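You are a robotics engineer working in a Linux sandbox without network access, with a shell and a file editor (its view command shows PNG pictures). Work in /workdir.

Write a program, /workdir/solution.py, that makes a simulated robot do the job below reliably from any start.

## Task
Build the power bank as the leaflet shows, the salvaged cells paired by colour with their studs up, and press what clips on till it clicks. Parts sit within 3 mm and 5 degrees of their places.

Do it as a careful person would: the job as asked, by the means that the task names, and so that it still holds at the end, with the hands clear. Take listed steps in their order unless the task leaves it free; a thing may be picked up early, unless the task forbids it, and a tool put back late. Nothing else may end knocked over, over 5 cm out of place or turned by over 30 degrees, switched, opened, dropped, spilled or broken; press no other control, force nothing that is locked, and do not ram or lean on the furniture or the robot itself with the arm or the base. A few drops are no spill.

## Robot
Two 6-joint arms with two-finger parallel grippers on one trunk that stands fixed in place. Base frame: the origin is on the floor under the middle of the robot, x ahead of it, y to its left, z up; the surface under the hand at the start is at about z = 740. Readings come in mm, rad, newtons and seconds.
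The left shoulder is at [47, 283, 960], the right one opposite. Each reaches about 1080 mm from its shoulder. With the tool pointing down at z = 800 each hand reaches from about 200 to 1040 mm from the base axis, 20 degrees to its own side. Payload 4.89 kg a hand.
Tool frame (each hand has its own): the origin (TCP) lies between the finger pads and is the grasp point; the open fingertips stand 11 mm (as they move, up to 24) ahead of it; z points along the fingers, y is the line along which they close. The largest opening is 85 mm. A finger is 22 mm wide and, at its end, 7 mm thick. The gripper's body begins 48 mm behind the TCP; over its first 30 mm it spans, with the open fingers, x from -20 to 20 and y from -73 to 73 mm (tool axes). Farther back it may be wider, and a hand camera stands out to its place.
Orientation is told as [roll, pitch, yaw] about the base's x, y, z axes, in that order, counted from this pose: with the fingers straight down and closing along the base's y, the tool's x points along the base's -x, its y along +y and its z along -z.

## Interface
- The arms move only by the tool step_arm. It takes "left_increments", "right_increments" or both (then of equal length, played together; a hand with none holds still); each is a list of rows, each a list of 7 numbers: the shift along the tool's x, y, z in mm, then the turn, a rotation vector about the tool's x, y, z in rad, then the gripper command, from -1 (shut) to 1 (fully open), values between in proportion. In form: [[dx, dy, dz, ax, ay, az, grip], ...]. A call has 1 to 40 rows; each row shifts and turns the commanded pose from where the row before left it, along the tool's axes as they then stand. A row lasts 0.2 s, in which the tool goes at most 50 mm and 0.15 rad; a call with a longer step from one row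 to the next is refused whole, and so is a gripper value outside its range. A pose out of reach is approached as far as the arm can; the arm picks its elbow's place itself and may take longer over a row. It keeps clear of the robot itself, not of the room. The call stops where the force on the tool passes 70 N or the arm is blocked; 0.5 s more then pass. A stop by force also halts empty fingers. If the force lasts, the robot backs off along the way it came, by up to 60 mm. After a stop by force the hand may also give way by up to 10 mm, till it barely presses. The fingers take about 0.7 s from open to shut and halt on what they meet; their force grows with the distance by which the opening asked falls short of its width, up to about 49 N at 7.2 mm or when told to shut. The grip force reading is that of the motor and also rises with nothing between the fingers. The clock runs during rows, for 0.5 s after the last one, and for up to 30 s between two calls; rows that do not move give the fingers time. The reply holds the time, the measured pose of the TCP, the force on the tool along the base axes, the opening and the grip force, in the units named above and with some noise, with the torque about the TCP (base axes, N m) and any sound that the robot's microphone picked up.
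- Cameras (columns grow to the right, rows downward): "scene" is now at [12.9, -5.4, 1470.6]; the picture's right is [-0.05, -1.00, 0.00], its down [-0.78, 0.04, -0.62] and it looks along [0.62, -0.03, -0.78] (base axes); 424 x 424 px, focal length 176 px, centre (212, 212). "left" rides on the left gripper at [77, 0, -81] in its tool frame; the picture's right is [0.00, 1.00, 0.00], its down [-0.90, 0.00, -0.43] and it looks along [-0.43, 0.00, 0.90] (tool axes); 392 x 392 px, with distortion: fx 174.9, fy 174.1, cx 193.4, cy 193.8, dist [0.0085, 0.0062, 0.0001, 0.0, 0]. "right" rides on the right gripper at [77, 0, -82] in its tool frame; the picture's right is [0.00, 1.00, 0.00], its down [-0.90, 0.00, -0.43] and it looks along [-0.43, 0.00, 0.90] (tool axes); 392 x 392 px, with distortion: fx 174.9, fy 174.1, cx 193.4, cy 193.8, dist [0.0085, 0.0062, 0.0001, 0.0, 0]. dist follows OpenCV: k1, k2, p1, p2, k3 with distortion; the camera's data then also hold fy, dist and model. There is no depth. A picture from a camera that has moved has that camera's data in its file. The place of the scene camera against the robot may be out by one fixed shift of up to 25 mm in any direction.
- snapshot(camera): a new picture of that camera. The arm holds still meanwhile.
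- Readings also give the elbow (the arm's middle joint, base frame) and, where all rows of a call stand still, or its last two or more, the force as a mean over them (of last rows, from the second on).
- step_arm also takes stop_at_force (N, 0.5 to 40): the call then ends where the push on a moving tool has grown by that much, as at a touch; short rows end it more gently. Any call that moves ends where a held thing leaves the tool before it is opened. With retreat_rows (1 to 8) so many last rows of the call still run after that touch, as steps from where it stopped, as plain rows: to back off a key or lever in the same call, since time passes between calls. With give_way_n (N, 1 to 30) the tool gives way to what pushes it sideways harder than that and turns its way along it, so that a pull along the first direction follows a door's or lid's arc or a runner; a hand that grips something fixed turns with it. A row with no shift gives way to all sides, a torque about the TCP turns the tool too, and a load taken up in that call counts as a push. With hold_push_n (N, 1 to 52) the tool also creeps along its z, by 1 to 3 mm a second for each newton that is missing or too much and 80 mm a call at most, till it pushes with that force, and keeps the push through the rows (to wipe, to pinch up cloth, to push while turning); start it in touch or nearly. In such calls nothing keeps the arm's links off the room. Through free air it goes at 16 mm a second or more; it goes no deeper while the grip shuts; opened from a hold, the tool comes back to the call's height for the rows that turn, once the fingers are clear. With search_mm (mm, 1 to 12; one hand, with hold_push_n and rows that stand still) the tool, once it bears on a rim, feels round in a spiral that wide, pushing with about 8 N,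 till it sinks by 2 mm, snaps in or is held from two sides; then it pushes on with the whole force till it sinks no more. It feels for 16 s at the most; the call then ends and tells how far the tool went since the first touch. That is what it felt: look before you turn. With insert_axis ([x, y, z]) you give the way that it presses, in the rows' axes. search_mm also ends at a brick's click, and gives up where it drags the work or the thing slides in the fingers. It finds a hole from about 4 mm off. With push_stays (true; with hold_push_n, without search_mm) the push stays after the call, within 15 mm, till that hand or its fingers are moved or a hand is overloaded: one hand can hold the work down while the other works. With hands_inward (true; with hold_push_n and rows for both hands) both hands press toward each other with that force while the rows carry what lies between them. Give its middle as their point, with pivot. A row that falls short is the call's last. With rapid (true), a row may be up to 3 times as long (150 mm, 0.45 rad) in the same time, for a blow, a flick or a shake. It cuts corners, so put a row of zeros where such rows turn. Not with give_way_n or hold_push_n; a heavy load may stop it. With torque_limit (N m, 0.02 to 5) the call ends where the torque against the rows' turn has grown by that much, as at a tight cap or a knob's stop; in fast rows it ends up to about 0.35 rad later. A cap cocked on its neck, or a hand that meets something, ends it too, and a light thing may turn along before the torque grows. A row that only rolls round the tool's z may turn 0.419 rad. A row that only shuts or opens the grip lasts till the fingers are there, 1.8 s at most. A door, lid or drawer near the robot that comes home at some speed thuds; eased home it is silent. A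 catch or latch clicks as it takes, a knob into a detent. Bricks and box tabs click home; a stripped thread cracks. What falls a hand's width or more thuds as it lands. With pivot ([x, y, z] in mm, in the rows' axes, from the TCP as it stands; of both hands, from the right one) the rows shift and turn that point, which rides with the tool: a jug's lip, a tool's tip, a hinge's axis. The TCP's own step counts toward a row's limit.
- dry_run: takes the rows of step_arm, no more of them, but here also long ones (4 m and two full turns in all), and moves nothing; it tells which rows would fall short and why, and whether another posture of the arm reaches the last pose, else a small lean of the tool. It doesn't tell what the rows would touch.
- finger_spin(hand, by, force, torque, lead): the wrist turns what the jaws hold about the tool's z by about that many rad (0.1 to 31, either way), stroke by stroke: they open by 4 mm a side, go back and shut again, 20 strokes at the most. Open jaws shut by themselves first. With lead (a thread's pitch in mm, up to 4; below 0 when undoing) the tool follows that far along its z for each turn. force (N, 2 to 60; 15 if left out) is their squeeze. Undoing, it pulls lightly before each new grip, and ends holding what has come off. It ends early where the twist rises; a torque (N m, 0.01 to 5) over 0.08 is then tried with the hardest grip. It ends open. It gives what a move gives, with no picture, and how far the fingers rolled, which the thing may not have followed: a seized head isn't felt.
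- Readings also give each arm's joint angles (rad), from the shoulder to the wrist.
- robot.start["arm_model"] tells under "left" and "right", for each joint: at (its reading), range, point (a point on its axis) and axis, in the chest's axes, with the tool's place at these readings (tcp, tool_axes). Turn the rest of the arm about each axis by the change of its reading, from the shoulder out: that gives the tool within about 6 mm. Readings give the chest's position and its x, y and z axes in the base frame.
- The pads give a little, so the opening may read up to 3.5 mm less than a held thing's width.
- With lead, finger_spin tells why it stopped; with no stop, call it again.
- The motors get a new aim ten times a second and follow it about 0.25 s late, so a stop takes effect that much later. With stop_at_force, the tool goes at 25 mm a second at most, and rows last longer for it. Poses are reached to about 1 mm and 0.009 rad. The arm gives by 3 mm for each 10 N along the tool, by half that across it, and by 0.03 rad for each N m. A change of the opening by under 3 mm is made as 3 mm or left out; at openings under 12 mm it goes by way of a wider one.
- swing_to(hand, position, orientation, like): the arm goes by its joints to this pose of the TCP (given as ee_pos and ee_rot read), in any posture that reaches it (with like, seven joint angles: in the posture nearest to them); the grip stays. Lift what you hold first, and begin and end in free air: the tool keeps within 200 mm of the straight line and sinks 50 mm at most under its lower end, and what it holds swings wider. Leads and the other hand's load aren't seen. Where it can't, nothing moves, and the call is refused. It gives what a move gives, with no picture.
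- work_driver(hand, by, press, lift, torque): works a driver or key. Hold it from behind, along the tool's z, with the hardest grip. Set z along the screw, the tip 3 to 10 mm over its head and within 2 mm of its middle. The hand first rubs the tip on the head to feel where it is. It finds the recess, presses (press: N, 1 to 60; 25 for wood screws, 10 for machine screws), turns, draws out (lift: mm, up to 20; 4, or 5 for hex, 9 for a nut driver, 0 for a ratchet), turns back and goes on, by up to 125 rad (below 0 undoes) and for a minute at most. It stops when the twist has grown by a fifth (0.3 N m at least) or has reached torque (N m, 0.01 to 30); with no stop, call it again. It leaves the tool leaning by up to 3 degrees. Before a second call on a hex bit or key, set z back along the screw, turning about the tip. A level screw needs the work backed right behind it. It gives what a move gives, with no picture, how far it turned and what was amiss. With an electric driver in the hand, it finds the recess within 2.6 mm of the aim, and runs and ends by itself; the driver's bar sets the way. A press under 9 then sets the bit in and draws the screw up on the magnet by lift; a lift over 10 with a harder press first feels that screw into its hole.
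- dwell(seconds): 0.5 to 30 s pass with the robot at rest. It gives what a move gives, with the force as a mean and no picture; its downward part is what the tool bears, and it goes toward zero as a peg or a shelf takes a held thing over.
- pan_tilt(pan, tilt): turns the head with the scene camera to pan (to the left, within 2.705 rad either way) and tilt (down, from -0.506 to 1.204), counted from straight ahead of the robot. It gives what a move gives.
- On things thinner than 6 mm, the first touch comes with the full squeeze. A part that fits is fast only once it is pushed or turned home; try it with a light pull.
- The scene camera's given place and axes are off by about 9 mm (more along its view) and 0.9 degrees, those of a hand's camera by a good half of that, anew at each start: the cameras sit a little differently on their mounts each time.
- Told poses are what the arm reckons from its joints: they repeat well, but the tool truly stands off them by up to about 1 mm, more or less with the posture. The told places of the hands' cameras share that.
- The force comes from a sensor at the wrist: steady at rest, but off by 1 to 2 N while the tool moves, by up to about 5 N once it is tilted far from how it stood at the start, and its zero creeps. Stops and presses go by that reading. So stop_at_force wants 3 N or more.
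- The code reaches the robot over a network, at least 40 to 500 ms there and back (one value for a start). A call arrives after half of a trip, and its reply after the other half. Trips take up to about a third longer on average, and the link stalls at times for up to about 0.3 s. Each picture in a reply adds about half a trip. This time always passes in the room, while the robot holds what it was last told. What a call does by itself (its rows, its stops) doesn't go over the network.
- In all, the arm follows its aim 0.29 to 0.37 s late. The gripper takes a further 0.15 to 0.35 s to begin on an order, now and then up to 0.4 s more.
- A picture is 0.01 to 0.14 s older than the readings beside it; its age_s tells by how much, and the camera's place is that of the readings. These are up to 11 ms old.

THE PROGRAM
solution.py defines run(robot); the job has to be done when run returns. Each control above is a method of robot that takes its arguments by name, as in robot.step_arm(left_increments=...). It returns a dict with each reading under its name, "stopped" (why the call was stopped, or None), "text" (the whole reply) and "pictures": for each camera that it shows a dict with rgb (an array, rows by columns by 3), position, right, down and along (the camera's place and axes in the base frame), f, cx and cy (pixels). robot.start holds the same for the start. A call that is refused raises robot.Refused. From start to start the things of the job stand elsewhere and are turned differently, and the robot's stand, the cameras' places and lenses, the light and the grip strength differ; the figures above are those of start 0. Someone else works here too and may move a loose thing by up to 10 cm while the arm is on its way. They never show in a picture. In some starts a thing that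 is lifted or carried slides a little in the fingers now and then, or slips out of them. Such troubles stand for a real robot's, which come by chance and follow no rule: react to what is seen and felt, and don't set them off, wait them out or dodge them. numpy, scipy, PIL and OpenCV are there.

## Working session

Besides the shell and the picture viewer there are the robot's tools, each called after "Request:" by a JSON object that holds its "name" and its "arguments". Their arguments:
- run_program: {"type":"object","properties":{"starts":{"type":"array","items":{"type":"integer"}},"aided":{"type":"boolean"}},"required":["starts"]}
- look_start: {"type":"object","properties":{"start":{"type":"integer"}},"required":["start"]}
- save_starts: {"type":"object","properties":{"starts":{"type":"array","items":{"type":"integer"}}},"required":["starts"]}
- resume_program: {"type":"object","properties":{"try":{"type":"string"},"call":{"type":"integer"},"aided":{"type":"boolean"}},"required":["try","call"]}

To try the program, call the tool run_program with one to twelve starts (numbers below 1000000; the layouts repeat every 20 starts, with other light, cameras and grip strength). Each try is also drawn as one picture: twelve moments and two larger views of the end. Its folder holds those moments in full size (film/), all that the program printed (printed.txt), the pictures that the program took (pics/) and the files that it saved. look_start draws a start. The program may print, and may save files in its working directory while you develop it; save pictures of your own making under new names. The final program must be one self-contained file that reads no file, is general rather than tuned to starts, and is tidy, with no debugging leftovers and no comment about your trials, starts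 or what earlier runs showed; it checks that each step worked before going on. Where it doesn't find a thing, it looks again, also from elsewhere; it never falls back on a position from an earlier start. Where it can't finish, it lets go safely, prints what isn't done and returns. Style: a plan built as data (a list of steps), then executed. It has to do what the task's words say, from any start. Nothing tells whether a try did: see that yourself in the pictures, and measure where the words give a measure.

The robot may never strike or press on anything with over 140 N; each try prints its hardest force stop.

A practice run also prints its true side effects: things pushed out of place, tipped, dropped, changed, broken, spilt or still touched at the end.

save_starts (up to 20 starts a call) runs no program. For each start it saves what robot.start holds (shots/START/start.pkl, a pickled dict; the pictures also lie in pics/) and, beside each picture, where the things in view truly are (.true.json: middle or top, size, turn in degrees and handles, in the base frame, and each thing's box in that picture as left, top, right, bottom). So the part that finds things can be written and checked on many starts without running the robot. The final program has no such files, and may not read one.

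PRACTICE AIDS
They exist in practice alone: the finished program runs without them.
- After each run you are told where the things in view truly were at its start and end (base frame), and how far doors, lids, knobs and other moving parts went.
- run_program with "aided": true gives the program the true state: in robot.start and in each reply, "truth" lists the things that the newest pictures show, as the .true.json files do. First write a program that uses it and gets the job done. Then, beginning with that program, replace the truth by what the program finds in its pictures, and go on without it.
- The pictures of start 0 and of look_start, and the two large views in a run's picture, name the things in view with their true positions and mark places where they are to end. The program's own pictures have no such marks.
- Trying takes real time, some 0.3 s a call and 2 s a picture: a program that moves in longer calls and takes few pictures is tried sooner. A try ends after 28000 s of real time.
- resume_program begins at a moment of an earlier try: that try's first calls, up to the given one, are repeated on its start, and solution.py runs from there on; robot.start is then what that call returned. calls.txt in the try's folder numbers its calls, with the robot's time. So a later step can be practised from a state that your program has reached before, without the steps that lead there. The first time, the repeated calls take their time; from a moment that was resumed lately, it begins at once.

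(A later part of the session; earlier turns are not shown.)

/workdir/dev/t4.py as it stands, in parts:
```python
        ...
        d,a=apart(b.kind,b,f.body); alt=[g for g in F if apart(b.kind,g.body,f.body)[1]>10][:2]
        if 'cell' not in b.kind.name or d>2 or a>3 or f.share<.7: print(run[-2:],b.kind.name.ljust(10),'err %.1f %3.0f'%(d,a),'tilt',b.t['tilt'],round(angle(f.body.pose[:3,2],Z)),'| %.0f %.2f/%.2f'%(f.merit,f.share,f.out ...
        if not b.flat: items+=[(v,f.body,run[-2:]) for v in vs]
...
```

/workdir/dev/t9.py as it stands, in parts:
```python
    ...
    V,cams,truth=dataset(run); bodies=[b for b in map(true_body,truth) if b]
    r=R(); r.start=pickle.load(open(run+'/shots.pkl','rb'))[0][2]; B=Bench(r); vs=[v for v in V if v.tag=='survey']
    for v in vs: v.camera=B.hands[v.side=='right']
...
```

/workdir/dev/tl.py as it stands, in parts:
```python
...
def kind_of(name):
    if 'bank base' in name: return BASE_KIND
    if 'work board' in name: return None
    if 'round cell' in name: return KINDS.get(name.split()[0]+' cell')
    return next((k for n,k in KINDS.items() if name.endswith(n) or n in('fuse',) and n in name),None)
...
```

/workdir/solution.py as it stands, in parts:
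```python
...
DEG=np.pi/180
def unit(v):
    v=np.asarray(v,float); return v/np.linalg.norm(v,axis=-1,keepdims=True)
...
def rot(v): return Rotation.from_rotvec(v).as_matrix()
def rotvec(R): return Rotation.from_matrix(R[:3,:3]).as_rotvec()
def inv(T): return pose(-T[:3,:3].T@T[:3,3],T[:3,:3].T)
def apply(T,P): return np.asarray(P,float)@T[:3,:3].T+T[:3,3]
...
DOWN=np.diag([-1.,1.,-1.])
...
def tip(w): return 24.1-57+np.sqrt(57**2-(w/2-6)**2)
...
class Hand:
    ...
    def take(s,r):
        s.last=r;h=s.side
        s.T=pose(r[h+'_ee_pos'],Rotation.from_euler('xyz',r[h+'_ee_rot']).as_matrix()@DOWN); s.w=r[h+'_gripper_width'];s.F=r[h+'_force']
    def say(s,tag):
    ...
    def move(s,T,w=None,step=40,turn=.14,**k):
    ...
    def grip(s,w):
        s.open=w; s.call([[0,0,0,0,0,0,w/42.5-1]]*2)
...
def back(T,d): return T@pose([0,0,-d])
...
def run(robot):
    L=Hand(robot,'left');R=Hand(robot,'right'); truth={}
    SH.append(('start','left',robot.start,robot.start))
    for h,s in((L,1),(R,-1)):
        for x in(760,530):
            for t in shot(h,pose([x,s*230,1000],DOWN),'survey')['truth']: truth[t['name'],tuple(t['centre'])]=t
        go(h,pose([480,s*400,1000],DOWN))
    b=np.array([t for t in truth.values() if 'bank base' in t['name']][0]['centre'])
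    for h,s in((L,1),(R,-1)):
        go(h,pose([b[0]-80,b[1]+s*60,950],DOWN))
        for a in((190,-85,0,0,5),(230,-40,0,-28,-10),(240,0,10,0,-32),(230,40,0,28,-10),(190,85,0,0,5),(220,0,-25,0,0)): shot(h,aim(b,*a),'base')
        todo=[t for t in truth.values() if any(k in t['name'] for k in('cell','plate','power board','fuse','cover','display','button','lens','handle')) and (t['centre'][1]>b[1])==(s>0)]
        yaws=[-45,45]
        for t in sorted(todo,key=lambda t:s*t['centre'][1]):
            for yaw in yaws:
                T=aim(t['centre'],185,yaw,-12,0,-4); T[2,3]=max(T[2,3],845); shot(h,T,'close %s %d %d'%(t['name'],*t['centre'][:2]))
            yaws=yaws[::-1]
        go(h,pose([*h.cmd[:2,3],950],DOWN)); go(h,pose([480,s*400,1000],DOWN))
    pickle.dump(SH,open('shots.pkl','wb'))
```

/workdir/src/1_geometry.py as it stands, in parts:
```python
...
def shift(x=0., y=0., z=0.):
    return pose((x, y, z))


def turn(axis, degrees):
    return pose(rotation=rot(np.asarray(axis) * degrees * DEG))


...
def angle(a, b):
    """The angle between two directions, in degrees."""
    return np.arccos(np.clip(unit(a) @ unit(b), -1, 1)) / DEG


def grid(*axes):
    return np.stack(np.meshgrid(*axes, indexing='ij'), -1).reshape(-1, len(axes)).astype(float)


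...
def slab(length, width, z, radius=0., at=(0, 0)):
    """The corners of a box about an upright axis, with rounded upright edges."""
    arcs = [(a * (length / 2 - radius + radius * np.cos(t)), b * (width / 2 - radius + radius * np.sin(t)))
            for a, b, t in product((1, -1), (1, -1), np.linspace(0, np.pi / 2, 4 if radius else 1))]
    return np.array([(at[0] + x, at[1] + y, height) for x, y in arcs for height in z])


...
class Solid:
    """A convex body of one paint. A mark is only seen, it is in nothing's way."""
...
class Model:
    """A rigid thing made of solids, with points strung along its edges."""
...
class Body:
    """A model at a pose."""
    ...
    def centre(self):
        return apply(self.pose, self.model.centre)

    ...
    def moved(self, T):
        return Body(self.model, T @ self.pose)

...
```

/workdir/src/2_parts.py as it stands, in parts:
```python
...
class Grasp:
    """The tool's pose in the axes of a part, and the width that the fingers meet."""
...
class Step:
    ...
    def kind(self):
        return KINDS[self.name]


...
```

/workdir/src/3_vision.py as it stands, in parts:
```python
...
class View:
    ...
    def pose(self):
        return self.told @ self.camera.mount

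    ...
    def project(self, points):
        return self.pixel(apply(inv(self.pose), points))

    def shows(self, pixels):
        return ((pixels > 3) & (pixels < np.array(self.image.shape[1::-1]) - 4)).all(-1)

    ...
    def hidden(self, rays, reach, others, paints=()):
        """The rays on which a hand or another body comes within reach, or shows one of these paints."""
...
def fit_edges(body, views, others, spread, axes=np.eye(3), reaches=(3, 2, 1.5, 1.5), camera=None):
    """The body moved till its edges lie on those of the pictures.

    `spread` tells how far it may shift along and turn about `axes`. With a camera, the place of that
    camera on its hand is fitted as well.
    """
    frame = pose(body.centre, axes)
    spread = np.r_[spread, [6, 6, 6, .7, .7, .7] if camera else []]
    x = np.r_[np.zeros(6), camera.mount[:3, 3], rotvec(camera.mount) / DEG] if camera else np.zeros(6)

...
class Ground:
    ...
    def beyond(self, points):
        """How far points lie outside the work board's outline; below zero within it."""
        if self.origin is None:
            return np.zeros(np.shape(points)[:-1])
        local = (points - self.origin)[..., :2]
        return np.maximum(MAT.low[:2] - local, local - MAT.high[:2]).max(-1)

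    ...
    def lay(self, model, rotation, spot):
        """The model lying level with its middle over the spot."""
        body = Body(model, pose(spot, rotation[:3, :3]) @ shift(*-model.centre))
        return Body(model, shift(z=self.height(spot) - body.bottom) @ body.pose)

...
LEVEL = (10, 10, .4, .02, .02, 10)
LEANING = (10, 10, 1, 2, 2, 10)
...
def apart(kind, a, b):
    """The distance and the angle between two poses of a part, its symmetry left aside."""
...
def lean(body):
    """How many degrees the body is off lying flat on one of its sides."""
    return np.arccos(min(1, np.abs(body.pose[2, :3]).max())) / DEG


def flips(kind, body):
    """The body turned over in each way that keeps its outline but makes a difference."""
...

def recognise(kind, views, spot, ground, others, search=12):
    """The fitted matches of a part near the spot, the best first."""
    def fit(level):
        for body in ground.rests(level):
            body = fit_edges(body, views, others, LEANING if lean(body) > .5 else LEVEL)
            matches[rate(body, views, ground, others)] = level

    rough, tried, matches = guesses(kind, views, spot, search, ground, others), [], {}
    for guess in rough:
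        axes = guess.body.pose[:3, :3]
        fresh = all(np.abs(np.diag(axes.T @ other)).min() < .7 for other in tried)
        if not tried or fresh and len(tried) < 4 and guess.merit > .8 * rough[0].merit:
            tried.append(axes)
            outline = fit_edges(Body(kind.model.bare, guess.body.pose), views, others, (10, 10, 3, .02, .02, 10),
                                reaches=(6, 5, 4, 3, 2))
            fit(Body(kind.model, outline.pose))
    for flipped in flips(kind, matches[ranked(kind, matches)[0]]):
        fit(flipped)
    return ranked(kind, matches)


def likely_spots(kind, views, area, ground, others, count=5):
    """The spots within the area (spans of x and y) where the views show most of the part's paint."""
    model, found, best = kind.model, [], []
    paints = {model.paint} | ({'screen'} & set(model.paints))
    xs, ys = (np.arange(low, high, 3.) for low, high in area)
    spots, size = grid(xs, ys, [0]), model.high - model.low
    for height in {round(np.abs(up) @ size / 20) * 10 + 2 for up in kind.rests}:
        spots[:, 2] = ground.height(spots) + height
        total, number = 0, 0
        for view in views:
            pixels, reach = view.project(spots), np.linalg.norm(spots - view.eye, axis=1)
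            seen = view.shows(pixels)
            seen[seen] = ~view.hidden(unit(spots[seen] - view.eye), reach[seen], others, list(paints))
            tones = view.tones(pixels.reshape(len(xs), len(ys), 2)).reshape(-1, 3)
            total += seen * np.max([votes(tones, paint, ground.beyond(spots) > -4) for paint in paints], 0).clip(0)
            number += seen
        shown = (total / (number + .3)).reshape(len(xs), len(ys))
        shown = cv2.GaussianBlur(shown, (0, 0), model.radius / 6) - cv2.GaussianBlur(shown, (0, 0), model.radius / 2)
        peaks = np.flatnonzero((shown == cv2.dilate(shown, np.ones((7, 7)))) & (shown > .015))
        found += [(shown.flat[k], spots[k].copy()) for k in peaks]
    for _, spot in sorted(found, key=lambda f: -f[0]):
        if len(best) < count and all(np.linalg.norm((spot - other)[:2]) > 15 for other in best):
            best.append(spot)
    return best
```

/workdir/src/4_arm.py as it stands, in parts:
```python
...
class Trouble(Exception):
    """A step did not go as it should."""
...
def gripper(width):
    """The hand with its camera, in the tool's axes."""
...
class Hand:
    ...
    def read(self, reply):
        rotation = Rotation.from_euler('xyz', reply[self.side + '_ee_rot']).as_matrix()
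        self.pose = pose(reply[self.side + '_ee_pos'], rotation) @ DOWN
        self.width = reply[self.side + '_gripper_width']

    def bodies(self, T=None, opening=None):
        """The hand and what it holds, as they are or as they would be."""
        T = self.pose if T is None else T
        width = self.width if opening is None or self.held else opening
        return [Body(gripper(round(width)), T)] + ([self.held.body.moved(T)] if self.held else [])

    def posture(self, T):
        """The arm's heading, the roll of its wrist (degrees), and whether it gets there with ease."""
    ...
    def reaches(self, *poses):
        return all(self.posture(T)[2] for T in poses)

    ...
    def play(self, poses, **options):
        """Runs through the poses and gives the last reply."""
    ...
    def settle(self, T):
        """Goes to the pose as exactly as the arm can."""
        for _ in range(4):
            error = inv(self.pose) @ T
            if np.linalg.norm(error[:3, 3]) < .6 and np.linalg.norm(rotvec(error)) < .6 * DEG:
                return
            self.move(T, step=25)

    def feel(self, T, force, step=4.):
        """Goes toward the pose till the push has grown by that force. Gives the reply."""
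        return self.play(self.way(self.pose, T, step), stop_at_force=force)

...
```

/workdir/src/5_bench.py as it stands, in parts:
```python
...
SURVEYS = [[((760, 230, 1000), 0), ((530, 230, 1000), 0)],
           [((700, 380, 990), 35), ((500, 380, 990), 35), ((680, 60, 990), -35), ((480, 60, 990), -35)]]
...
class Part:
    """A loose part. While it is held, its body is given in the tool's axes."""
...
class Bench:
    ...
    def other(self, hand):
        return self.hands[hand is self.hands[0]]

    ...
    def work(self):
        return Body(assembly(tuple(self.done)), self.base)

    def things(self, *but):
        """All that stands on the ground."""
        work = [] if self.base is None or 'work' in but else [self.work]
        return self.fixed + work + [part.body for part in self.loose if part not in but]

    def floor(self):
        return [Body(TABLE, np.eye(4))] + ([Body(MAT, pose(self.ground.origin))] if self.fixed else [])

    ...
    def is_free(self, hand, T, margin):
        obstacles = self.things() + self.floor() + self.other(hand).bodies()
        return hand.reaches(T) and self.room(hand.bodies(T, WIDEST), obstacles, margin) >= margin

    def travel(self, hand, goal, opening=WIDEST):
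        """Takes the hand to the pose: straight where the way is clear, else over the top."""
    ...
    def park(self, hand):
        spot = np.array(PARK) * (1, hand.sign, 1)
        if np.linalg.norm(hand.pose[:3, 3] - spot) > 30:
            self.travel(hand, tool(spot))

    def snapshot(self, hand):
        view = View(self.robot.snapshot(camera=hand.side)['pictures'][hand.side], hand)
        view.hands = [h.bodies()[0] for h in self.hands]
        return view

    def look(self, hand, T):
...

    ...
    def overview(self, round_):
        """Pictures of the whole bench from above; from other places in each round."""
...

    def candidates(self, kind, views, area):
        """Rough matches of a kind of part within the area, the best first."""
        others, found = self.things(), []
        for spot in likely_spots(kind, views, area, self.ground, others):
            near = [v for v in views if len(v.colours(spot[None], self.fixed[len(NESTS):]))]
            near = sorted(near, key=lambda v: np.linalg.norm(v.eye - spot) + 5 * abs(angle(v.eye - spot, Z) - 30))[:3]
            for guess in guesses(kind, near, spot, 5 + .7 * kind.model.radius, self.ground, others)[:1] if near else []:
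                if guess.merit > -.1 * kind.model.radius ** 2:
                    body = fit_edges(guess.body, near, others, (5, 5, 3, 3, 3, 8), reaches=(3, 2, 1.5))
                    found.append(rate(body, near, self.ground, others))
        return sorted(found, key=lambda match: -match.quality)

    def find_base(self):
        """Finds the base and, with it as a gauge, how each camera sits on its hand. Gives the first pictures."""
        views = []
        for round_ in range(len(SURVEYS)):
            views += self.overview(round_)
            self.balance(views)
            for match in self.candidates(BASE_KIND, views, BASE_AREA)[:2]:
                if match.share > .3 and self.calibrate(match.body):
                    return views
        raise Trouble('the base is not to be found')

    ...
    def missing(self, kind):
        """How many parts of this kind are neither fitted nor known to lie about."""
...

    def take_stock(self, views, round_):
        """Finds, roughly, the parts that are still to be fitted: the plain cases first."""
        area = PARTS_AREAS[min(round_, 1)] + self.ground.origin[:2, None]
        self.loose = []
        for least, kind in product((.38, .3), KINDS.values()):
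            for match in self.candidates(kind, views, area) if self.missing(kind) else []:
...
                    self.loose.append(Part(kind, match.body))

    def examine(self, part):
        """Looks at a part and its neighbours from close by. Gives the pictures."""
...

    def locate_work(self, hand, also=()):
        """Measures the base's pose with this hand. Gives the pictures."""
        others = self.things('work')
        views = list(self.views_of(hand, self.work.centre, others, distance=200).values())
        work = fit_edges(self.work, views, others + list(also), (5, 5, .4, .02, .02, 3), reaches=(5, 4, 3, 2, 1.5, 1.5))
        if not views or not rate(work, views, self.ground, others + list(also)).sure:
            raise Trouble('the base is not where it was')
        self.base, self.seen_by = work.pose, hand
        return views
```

View /workdir/v/a.png

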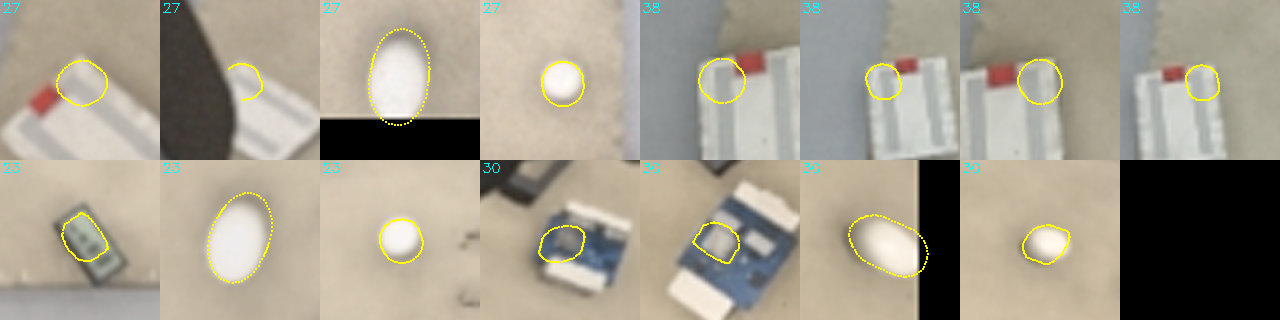

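```bash
cd /workdir && python3 - <<'E'
v=open('src/3_vision.py').read()
v=v.replace("""            pixels, reach = view.project(spots), np.linalg.norm(spots - view.eye, axis=1)
            seen = view.shows(pixels)
            seen[seen] = ~view.hidden(unit(spots[seen] - view.eye), reach[seen], others, list(paints))
""","""            pixels, reach = view.project(spots), np.linalg.norm(spots - view.eye, axis=1)
            seen = view.shows(pixels)
            seen[seen] = ~view.hidden(unit(spots[seen] - view.eye), reach[seen] + 15, others, list(paints))
""")
open('src/3_vision.py','w').write(v)
b=open('src/5_bench.py').read()
b=b.replace('''                if self.missing(kind) and match.share''','XX').replace('''                if self.missing(kind) and match.quality > least \\
                        and self.room([match.body], self.things()[len(NESTS):], 0) > -3:
''','''                core = Body(CORE, pose(match.body.centre))
                if self.missing(kind) and match.quality > least and self.room([core], self.things()[len(NESTS):], 3) > 0:
''')
b=b.replace("PARK = ","CORE = Model(Solid(slab(8, 8, (-4, 4))))    # what no two things can share\nPARK = ")
open('src/5_bench.py','w').write(b)
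E
cat > src/6_build.py <<'E'


# ------------------------------------------------------------------------------------------ skills

MEETING = np.array([550., 0, 905])      # where the hands pass a part
PRESSES = ((12, 1.5), (24, 1.5), (34, 1.5), (40, 3.))   # force (N) and row length (mm) of ever firmer presses


def between_pads(part, T):
    """The part in the tool's axes, once the pads of the tool at T have centred and squared it."""
    pads = shift(z=tip(part.grasp.width) - 5)
    off = inv(T @ pads) @ part.body.pose @ part.grasp.pose @ pads
    kept = pose(off[:3, 3] * (1, 0, 1), rot(rotvec(off) * Y))
    return Body(part.kind.model, pads @ kept @ inv(pads) @ inv(part.grasp.pose))


def clicked(reply):
    return any(sound in reply['text'] for sound in ('snap', 'click'))


class Builder(Bench):
    """Picks, passes, fits and checks parts."""

    # ---- planning

    def clearance(self, hand, T, opening, obstacles, back=(0, 8, 16, 30, 45)):
        """The room that the open hand has on its way in to T."""
        if not hand.reaches(T, T @ shift(z=-60)):
            return -9
        return self.room([Body(gripper(round(opening)), T @ shift(z=-b)) for b in back], obstacles, 8)

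    def picks(self, part, grasps_, steepest=8):
        """The ways to take the part as it lies: (cost, hand, grasp, opening), the best first."""
        found, others = [], self.things(part)
        for grasp, hand in product(grasps_, self.hands):
            T = part.body.pose @ grasp.pose
            if angle(T[:3, 2], -Z) > steepest or self.clearance(hand, T, grasp.width, self.floor(), [0]) < 1:
                continue
            for spare in (14, 8):
                opening = min(WIDEST, grasp.width + spare)
                room = min(self.clearance(hand, T, opening, others), self.clearance(hand, T, grasp.width, others, [0]))
                if room > 1.5:
                    far_side = max(0., -hand.sign * T[1, 3])
                    cost = abs(hand.posture(T)[1]) / 30 + far_side / 20 + (8 - room) + (14 - spare) / 2
                    found.append((cost, hand, grasp, opening))
                    break
        return sorted(found, key=lambda pick: pick[0])

    def placings(self, step, hand, held, width):
        """The tool's poses that put the held part home, the easiest first."""
        found, obstacles = [], self.things(*[p for p in self.loose if p.kind is step.kind])
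        for k in range(step.kind.spins):
            T = self.base @ pose(step.home) @ turn(Z, 360 * k / step.kind.spins) @ inv(held)
            room = self.clearance(hand, shift(z=step.slides) @ T, width + 6, obstacles, [0, 20])
            if room > 0:
                found.append((abs(hand.posture(T)[1]) / 30 - min(room, 3), T))
        return [T for _, T in sorted(found, key=lambda f: f[0])]

    def passes(self, step, giver, held, width):
        """The ways to pass the held part to the other hand for fitting: (the giver's pose, the taker's grasp)."""
        def frame(a, b):
            return np.c_[unit(a + b), unit(a - b), unit(np.cross(a, b))]

        taker, found = self.other(giver), []
        for grasp in step.kind.grasps:
            toward = (held @ grasp.pose)[:3, 2]
            if not grasp.from_above or abs(toward[2]) > .4:
                continue
            rotation = frame(unit((0, -giver.sign, -1)), unit((0, giver.sign, -1))) @ frame(Z, toward).T
            T = pose(MEETING, rotation) @ pose(-apply(held, step.kind.model.centre))
            taking = T @ held @ grasp.pose
            room = self.clearance(taker, taking, grasp.width + 14, [Body(gripper(round(width) + 8), T)])
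            if room > 2 and giver.reaches(T, T @ shift(z=-60)) \
                    and self.placings(step, taker, inv(grasp.pose), grasp.width):
                found.append((abs(taker.posture(taking)[1]) + abs(giver.posture(T)[1]) - 20 * room, T, grasp))
        return [way[1:] for way in sorted(found, key=lambda way: way[0])]

    def leads_home(self, step, hand, grasp):
        """Whether the part, held like this, can be fitted at once or after passing it on."""
        if grasp.from_above:
            return bool(self.placings(step, hand, inv(grasp.pose), grasp.width))
        return bool(self.passes(step, hand, inv(grasp.pose), grasp.width))

    def free_spots(self, near, radius):
        """Points on the work board with room around them, the roomiest and nearest first."""
        spots = grid(np.arange(-130, 160, 20), np.arange(-320, 321, 20), [0]) + self.ground.origin
        spots = spots[self.ground.beyond(spots) < -radius - 5]
        room = np.min([np.linalg.norm((spots - spots.clip(*body.bounds))[:, :2], axis=1) - radius
                       + 40 * (body.top < MAT_Z + 15) for body in self.things()], axis=0)
        return spots[np.argsort(np.linalg.norm((spots - near)[:, :2], axis=1) / 10 - np.minimum(room, 70))[:12]]

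    # ---- handling

    def close_on(self, hand, part, grasp):
        """Shuts the fingers on the part and checks its width."""
        part.grasp = grasp
        held = between_pads(part, hand.pose)
        hand.grip(0)
        if abs(hand.width - grasp.width + .5) > 3:
            width = hand.width
            hand.grip(min(WIDEST, max(width, grasp.width) + 10))
            hand.move(hand.pose @ shift(z=-50), step=15)
            raise Trouble(f'the fingers met {width:.0f} mm in place of the {part.kind.name}')
        hand.held = Part(part.kind, held, grasp)

    def check_hold(self, hand):
        if hand.held and hand.width < hand.held.grasp.width - 5:
            name, hand.held = hand.held.kind.name, None
            raise Trouble(f'the {name} slipped out of the fingers')

    def let_go(self, hand, spare, back):
        """Opens the fingers and draws them straight back."""
        hand.held = None
        hand.grip(min(WIDEST, hand.width + spare))
        hand.move(hand.pose @ shift(z=-back), step=15)

    def pick(self, part, views, hand, grasp, opening):
        self.park(self.other(hand))
        T = part.body.pose @ grasp.pose
        above = T @ shift(z=-max(30, part.body.top + 15 - T[2, 3] + tip(opening)))
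        self.travel(hand, above, opening)
        hand.settle(above)
        stopped = hand.feel(T, 6)['stopped']
        view, others = self.snapshot(hand), self.things(part)
        seen = fit_edges(part.body, [view], others, (3, 3, .3, .02, .02, 3))
        if stopped or apart(part.kind, seen, part.body)[0] > 3 or not rate(seen, [view], self.ground, others).sure:
            hand.move(above, step=15)
            raise Trouble(f'the {part.kind.name} is not between the fingers')
        part.body = fit_edges(part.body, views + [view], others, LEANING if lean(part.body) > .5 else LEVEL)
        self.close_on(hand, part, grasp)
        self.loose.remove(part)
        hand.move(shift(z=30) @ hand.pose, step=8)
        self.check_hold(hand)

    def set_down(self, hand, turns):
        """Lays the held part on a free spot, in one of these orientations. Gives the loose part."""
        part = hand.held
        obstacles = self.things()
        for spot, rotation in product(self.free_spots(hand.pose[:3, 3], part.kind.model.radius), turns):
            lying = self.ground.lay(part.kind.model, rotation, spot)
            T = lying.pose @ inv(part.body.pose)
            if self.clearance(hand, T, part.grasp.width + 10, obstacles) > 5 and self.room([lying], obstacles, 9) > 8:
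                break
        else:
            raise Trouble(f'there is no room to lay the {part.kind.name} down')
        self.travel(hand, shift(z=30) @ T)
        self.check_hold(hand)
        hand.feel(shift(z=-3) @ T, 4, step=3)
        self.let_go(hand, 10, part.kind.model.radius + 30)
        self.loose.append(Part(part.kind, lying))
        return self.loose[-1]

    def level_turns(self, body):
        """The orientations in which the body lies flat on the side that is lowest now, the nearest first."""
        k = np.abs(body.pose[2, :3]).argmax()
        up = body.pose[:3, k] * np.sign(body.pose[2, k])
        level = turn(unit(np.cross(up, Z)), angle(up, Z)) @ pose(rotation=body.pose[:3, :3])
        return [turn(Z, yaw) @ level for yaw in (0, 45, -45, 90, -90)]

    def shift_aside(self, part, views):
        """Moves a part that leans or is hemmed in to a free spot."""
        tilted = [Grasp(g.pose @ shift(z=tip(g.width)) @ turn(Y, tilt) @ shift(z=-tip(g.width) - abs(tilt) / 6), g.width)
                  for g in part.kind.grasps for tilt in (0, -12, 12, -25, 25)]
        for _, hand, grasp, opening in self.picks(part, tilted, steepest=40)[:1]:
            turns = self.level_turns(part.body)
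            self.pick(part, views, hand, grasp, opening)
            return self.set_down(hand, turns)
        raise Trouble(f'the fingers cannot get at the {part.kind.name}')

    def pass_on(self, step, giver):
        """Passes the held part to the other hand, which takes it from above. Gives that hand."""
        taker, held = self.other(giver), giver.held
        ways = self.passes(step, giver, held.body.pose, held.grasp.width)
        if not ways:
            raise Trouble(f'the {step.name} cannot be passed on as it is held')
        T, grasp = ways[0]
        self.travel(giver, T)
        self.check_hold(giver)
        part = Part(held.kind, held.body.moved(giver.pose))
        stances = [part.body.pose @ grasp.pose @ shift(z=-75) @ turn(Z, roll) for roll in (-70, -40, 0, 40, 70)]
        stances = [stance for stance in stances if self.is_free(taker, stance, 10)]
        views = [self.look(taker, stance) for stance in stances[:1] + stances[-1:]]
        part.body = fit_edges(part.body, views, [], (4, 3, 4, 1.5, 6, 1.5), giver.pose[:3, :3], (6, 4, 3, 2, 1.5, 1.5))
        match = rate(part.body, views, self.ground, [])
        if not match.sure or any(rate(body, views, self.ground, []).merit > 1.03 * match.merit
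                                 for body in flips(part.kind, part.body)):
            raise Trouble(f'the {step.name} is not held as it should be')
        taking = part.body.pose @ grasp.pose
        self.travel(taker, taking @ shift(z=-50), min(WIDEST, grasp.width + 14))
        taker.settle(taking @ shift(z=-50))
        if taker.feel(taking, 6)['stopped']:
            taker.move(taking @ shift(z=-60), step=15)
            raise Trouble(f'the fingers struck the {step.name}')
        self.close_on(taker, part, grasp)
        self.let_go(giver, 12, 60)
        self.park(giver)
        return taker

    def fetch(self, step):
        """Gets the part into a hand, held from above. Gives that hand."""
        parts = [part for part in self.loose if part.kind is step.kind]
        part = min(parts, key=lambda p: np.linalg.norm(p.body.centre - self.work.centre))
        for _ in range(3):
            views = self.examine(part)
            picks = self.picks(part, part.kind.grasps) if lean(part.body) < 3 else []
            pick = next((pick[1:] for pick in picks if self.leads_home(step, *pick[1:3])), None)
            if pick:
                hand, grasp, opening = pick
                fitter = hand if grasp.from_above else self.other(hand)
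                if self.seen_by is not fitter:
                    self.locate_work(fitter)
                self.pick(part, views, hand, grasp, opening)
                return hand if grasp.from_above else self.pass_on(step, hand)
            part = self.shift_aside(part, views)
        raise Trouble(f'the {step.name} does not lie so that it can be taken')

    # ---- fitting

    def press(self, hand, T):
        """Presses ever more firmly till it clicks. Tells whether it did."""
        for force, row in PRESSES:
            if clicked(hand.feel(shift(z=hand.pose[2, 3] - T[2, 3] - 32) @ T, force, row)):
                return True
        return False

    def insert(self, step, hand):
        """Lowers the held part into its place and presses it. Tells whether it clicked."""
        held = hand.held
        goals = self.placings(step, hand, held.body.pose, held.grasp.width)
        if not goals:
            raise Trouble(f'the {step.name} cannot be fitted as it is held')
        hover = shift(z=step.entry + 8)
        self.travel(hand, hover @ goals[0])
        hand.settle(hover @ goals[0])
        self.check_hold(hand)
        view = self.snapshot(hand)
        others = self.things('work') + hand.bodies()[1:]
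        before = self.base
        self.base = fit_edges(self.work, [view], others, (.7, .7, .1, .02, .02, .4)).pose
        T = self.base @ inv(before) @ goals[0]
        hand.settle(hover @ T)
        reply = hand.feel(shift(z=step.slides or -4) @ T, 5, step=3 if step.entry > 20 else 2)
        if hand.pose[2, 3] - T[2, 3] > step.slides + 3:
            reply = hand.play([hand.pose] * 5, hold_push_n=12, search_mm=4)
            T = pose(np.r_[hand.pose[:2, 3], T[2, 3]], T[:3, :3])
            if hand.pose[2, 3] - T[2, 3] > step.slides + 3:
                hand.move(hover @ T, step=10)
                raise Trouble(f'the {step.name} does not go in')
        click = not step.slides and (clicked(reply) or self.press(hand, T))
        self.let_go(hand, 6, max(30, step.kind.model.high[2] - held.grasp.pose[2, 3] + tip(held.grasp.width) + 18))
        return click

    def push_home(self, step, hand):
        """Presses on the part's top with the shut fingers. Tells whether it is down and whether it clicked."""
        top = apply(self.base, step.home) + step.kind.model.high[2] * Z
        T = pose(top, hand.pose[:3, :3]) @ shift(z=-tip(0))
        hand.grip(0)
        hand.settle(shift(z=step.slides + 5) @ T)
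        click = clicked(hand.feel(shift(z=-6) @ T, 8, step=3))
        if step.clicks or hand.pose[2, 3] - T[2, 3] > 1.5:
            click = click or self.press(hand, T)
        down = abs(hand.pose[2, 3] - T[2, 3]) < 2.5
        hand.move(shift(z=30) @ T, step=15)
        return down, click

    def check_fitted(self, step, hand):
        """Looks whether the part sits in its place."""
        due = Body(step.kind.model, self.base @ pose(step.home))
        self.loose.append(Part(step.kind, due))
        views = self.locate_work(hand)
        self.loose.pop()
        due, others = Body(step.kind.model, self.base @ pose(step.home)), self.things()
        seen = fit_edges(due, views, others, (3, 3, 3, 4, 4, 4), reaches=(4, 3, 2, 1.5))
        off, turned = apart(step.kind, seen, due)
        if off > 2.7 or turned > 5 or not rate(seen, views, self.ground, others).sure:
            raise Trouble(f'the {step.name} does not sit in its place')

    def fit(self, step):
        hand = self.fetch(step)
        click = self.insert(step, hand)
        if step.slides or step.clicks and not click:
            down, click = self.push_home(step, hand)
            if not down:
                raise Trouble(f'the {step.name} does not go down')
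        self.check_fitted(step, hand)
        if step.clicks and not click:
            raise Trouble(f'the {step.name} did not click')
        self.done.append(step)

    # ---- the whole job

    def survey(self, views, first_round=0):
        """Looks over the bench, from more places as long as parts are missing."""
        for round_ in range(first_round, first_round + len(SURVEYS)):
            views = views + self.overview(round_) if round_ > first_round or not views else views
            self.take_stock(views, round_)
            if not any(self.missing(kind) for kind in KINDS.values()):
                break

    def free_hands(self):
        """Lays down what the hands still hold."""
        for hand in self.hands:
            if hand.held and hand.width > hand.held.grasp.width - 5:
                self.set_down(hand, self.level_turns(hand.bodies()[1]))
            hand.held = None

    def build(self):
        self.survey(self.find_base())
        for step in PLAN:
            for attempt in range(5):
                try:
                    if attempt:
                        self.free_hands()
                        self.survey([], attempt - 1)
                    if not any(part.kind is step.kind for part in self.loose):
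                        raise Trouble(f'the {step.name} is not to be found')
                    self.fit(step)
                    break
                except Trouble as trouble:
                    print(f'{step.name}: {trouble}')
            else:
                return


def run(robot):
    builder = Builder(robot)
    try:
        builder.build()
    except Trouble as trouble:
        print(trouble)
    for hand in builder.hands:
        builder.park(hand)
    left = [step.name for step in PLAN if step not in builder.done]
    print('Not done: ' + ', '.join(left) if left else 'The power bank is built.')
E
cat > dev/shim.py <<'E'


# ======== dev shim
import pickle, time as _time, traceback, functools
np.set_printoptions(suppress=True, precision=1, linewidth=200)
_LOG = open('log.txt', 'w'); _T = [0.]; _SH = []; _N = [0]; _TRUTH = {}; _B = [None]
def log(*a): print('%4.0f #%d' % (_T[0], _N[0]), *[np.round(x, 2) if isinstance(x, (float, np.floating)) else x for x in a], file=_LOG, flush=True)
def _e(T): return Rotation.from_matrix(T[:3, :3]).as_euler('xyz', True)
def _p(T): return '%s%s' % (T[:3, 3], _e(T))
class _Robot:
    def __init__(s, r): s.r = r; s.start = r.start
    def step_arm(s, **k):
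        _N[0] += 1; r = s.r.step_arm(**k); _T[0] = r['time']; side = 'left' if 'left_increments' in k else 'right'
        extra = ' | '.join(l for l in r['text'].split('\n') if not l.startswith(('left', 'right', 'chest', 'head', 'time')))
        extra = extra.replace("the force on the tool changed by as much as was asked; the commanded pose now lies on the row's line, as far along as the tool got", 'force')
        o = {a: b for a, b in k.items() if 'incre' not in a}
        if extra.strip() or o: log('   arm', side[0], list(o.values()), r[side + '_ee_pos'], 'F', r[side + '_force'], 'w', r[side + '_gripper_width'], extra)
        return r
    def snapshot(s, **k):
        _N[0] += 1; r = s.r.snapshot(**k); s.truth = r.get('truth') or []; s.pic = r['pictures'][k['camera']]
        return r
def _wrap(cls, name, before=None, after=None):
    f = getattr(cls, name)
    def g(self, *a, **k):
        if before: before(self, *a, **k)
        try: r = f(self, *a, **k)
        except Trouble as t:
            if not hasattr(t, 'told'): t.told = 1; log('!! TROUBLE in', name, t)
            raise
        if after: after(self, r, *a, **k)
        return r
    setattr(cls, name, g)
def _truth(name):
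    key = {'board': 'power board', 'fuse': 'fuse', 'base': 'bank base'}.get(name, name.replace(' cell', ' round cell'))
    return [(t['centre'], t['yaw'], t['tilt']) for t in getattr(_B[0].robot, 'truth', []) if key in t['name']]
def _snap(self, v, hand):
    _SH.append(dict(n=_N[0], side=hand.side, pic=self.robot.pic, truth=self.robot.truth, mount=hand.mount, white=hand.white, hands=[(h.pose, h.width) for h in self.hands],
                    held=hand.held and (hand.held.kind.name, hand.held.body.pose), base=self.base, origin=self.ground.origin, done=len(self.done), loose=[(p.kind.name, p.body.pose) for p in self.loose]))
    for h in self.hands:
        if h.held:
            b = h.bodies()[1]; t = [x for x in _truth(h.held.kind.name) if np.linalg.norm(x[0] - b.centre) < 25]
            if t: log('   held', h.held.kind.name, 'truth-exp in tool', (t[0][0] - b.centre) @ h.pose[:3, :3], 'tilt', t[0][2], 'yaw', t[0][1], _e(b.pose))
_wrap(Bench, 'snapshot', after=_snap)
_wrap(Bench, 'travel'); _wrap(Hand, 'move')
_wrap(Bench, 'calibrate', after=lambda s, r, b: log('calibrate', r, r and _p(s.base), _truth('base'), [_p(h.mount) for h in s.hands]))
_wrap(Bench, 'take_stock', after=lambda s, r, *a: log('stock', len(s.loose), ' '.join('%s(%d,%d)' % (p.kind.name[:3], *p.body.centre[:2]) for p in s.loose)))
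_wrap(Bench, 'examine', after=lambda s, r, p: log('examine', p.kind.name, len(r), p.body.centre, _e(p.body.pose), _truth(p.kind.name)))
_wrap(Bench, 'locate_work', after=lambda s, r, h, *a: log('work', h.side[0], _p(s.base), _truth('base')))
_wrap(Builder, 'fit', before=lambda s, st: log('==== STEP', st.name, len(s.done)))
_wrap(Builder, 'pick', before=lambda s, p, v, h, g, o: log('pick', h.side[0], _p(p.body.pose @ g.pose @ DOWN), o))
_wrap(Builder, 'close_on', after=lambda s, r, h, p, g: log('grip', h.side[0], h.width, 'off', _p(h.held.body.pose @ g.pose)))
_wrap(Builder, 'insert', before=lambda s, st, h: log('insert', h.side[0]), after=lambda s, r, st, h: log('click', r))
for _n in ('pass_on', 'set_down', 'shift_aside', 'push_home', 'check_fitted', 'fetch', 'check_hold'):
    if hasattr(Builder, _n): _wrap(Builder, _n, before=None if _n in ('fetch', 'check_hold') else functools.partial(lambda n, *a, **k: log(n), _n))
_rate, _fit, _rec = rate, fit_edges, recognise
_depth = [0]
def _caller(): return traceback.extract_stack(limit=3)[0].name
_QUIET = ('fit', 'recognise', 'candidates', 'calibrate', '<genexpr>')
def rate(body, *a):
    m = _rate(body, *a); c = _caller()
    if c not in _QUIET: log('   rate', c, 'merit %.0f share %.2f outline %.2f' % (m.merit, m.share, m.outline))
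    return m
def fit_edges(body, views, *a, **k):
    b = _fit(body, views, *a, **k); c = _caller()
    if c not in _QUIET: log('   fit', c, len(views), 'moved', b.centre - body.centre, rotvec(b.pose @ inv(body.pose)) / DEG)
    return b
def recognise(kind, *a, **k):
    M = _rec(kind, *a, **k); log('   rec', kind.name, '%.2f/%.2f' % (M[0].share, M[0].outline), [(round(m.merit), round(apart(kind, m.body, M[0].body)[1])) for m in M[:3]])
    return M
_init = Builder.__init__
def _new(s, r): _init(s, r); _B[0] = s
Builder.__init__ = _new
_run = run
def run(robot):
    try: _run(_Robot(robot))
    except Exception: log(traceback.format_exc()); print(traceback.format_exc()[-600:])
    finally: pickle.dump(_SH, open('shots.pkl', 'wb'))
E
cat > mk <<'E'
#!/bin/bash
# ./mk = final program, ./mk dev = with logging shim
cd /workdir; cat src/*.py > solution.py; [ "$1" = dev ] && cat dev/shim.py >> solution.py; python3 -m py_compile solution.py && wc -l solution.py
E
chmod +x mk; ./mk dev; (python3 dev/t9.py 0 > /tmp/a & python3 dev/t9.py 1; wait; cat /tmp/a) | grep cov
```

```text
1514 solution.py
    14 cov 1 pla 2 gre 1 gre 3 pin 2 pin 2 blu 1 blu 2 boa 6 han 1 dis 3 fus 2 but 1 len 1 16.0s
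    14 cov 2 pla 4 gre 1 gre 1 pin 2 pin 2 blu 2 blu 1 boa 3 han 2 dis 1 fus 3 but 2 len 1 16.9s
    12 cov 2 pla 2 gre 1 pin 1 pin 1 blu 1 blu 1 han 1 dis 1 fus 1 but 1 len 515[-79. 213.   6.]green cell 20.1s
    14 cov 2 pla 4 gre 2 gre 3 pin 1 pin 2 blu 2 blu 1 boa 2 han 1 dis 1 fus 1 but 2 len 2 14.6s
    14 cov 2 pla 3 gre 4 gre 1 pin 1 pin 2 blu 1 blu 0 boa 1 han 1 dis 1 fus 5 but 1 len 5 18.9s
    14 cov 3 pla 2 gre 2 gre 2 pin 2 pin 4 blu 2 blu 4 boa 3 han 2 dis 2 fus 3 but 2 len 2 17.0s
    14 cov 4 pla 7 gre 2 gre 1 pin 4 pin 2 blu 2 blu 3 boa 2 han 3 dis 1 fus 4 but 1 len 3 18.2s
    14 cov 4 pla 2 gre 1 gre 5 pin 1 pin 2 blu 1 blu 1 boa 8 han 2 dis 1 fus 2 but 2 len 5 14.9s
```

Request:
{"name": "run_program", "arguments": {"starts": [0], "aided": true}}

```text
start 0: the program ran to its end; ended at 886 s after 368 calls; force stops 0; side effects: none; picture: runs/016_start0/film.png
truly, at the start (base frame, mm): green round cell middle [577.0, 244.0, 778.0], turned -47.0 degrees; green round cell middle [669.0, 119.0, 778.0], turned -23.0 degrees; pink round cell middle [600.0, 283.0, 778.0], turned -109.0 degrees; pink round cell middle [559.0, 160.0, 778.0], turned -90.0 degrees; blue round cell middle [672.0, 259.0, 778.0], turned -100.0 degrees; blue round cell middle [630.0, 192.0, 778.0], turned 39.0 degrees; white contact plate middle [764.0, 276.0, 751.0], turned -118.0 degrees; blue power board middle [640.0, -108.0, 755.0], turned -158.0 degrees; red fuse link middle [423.0, 119.0, 744.0], turned -153.0 degrees; orange power bank cover middle [666.0, -279.0, 775.0], turned -14.0 degrees; charge display middle [760.0, -99.0, 750.0], turned -19.0 degrees; green power button middle [768.0, 192.0, 751.0], turned 176.0 degrees; white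 torch lens middle [791.0, -45.0, 753.0], turned -24.0 degrees; black carrying handle middle [552.0, -186.0, 752.0], turned 27.0 degrees; power bank base middle [649.0, 0.0, 757.0], turned -90.0 degrees; beige work board middle [759.0, 0.0, 747.0], turned -90.0 degrees
truly, at the end (base frame, mm): green round cell middle [635.0, 37.0, 781.0], turned -96.0 degrees; green round cell middle [662.0, 36.0, 781.0], turned -48.0 degrees; pink round cell middle [634.0, 10.0, 781.0], turned -131.0 degrees; pink round cell middle [661.0, 9.0, 781.0], turned -113.0 degrees; blue round cell middle [632.0, -17.0, 781.0], turned -132.0 degrees; blue round cell middle [659.0, -18.0, 781.0], turned 30.0 degrees; white contact plate middle [764.0, 276.0, 751.0], turned -118.0 degrees; blue power board middle [699.0, -137.0, 779.0], turned -91.0 degrees; red fuse link middle [423.0, 119.0, 744.0], turned -153.0 degrees; orange power bank cover middle [666.0, -279.0, 775.0], turned -14.0 degrees; charge display middle [760.0, -99.0, 750.0], turned -19.0 degrees; green power button middle [768.0, 192.0, 751.0], turned 176.0 degrees; white torch lens middle [791.0, -45.0, 753.0], turned -24.0 degrees; black carrying handle middle [552.0, -186.0, 752.0], turned 27.0 degrees; black barrel plug middle [458.0, -504.0, 745.0], turned -90.0 degrees; black barrel plug middle [458.0, -556.0, 745.0], turned -90.0 degrees
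green cell: the left arm was held up: stopped in row 5 (left hand): the held thing left the tool; the commanded pose is now the measured one
board: the board does not go in
board: the board is not to be found
board: the board is not to be found
board: the base is not where it was
board: the base is not where it was
Not done: board, plate, fuse, cover, display, button, lens, handle
```

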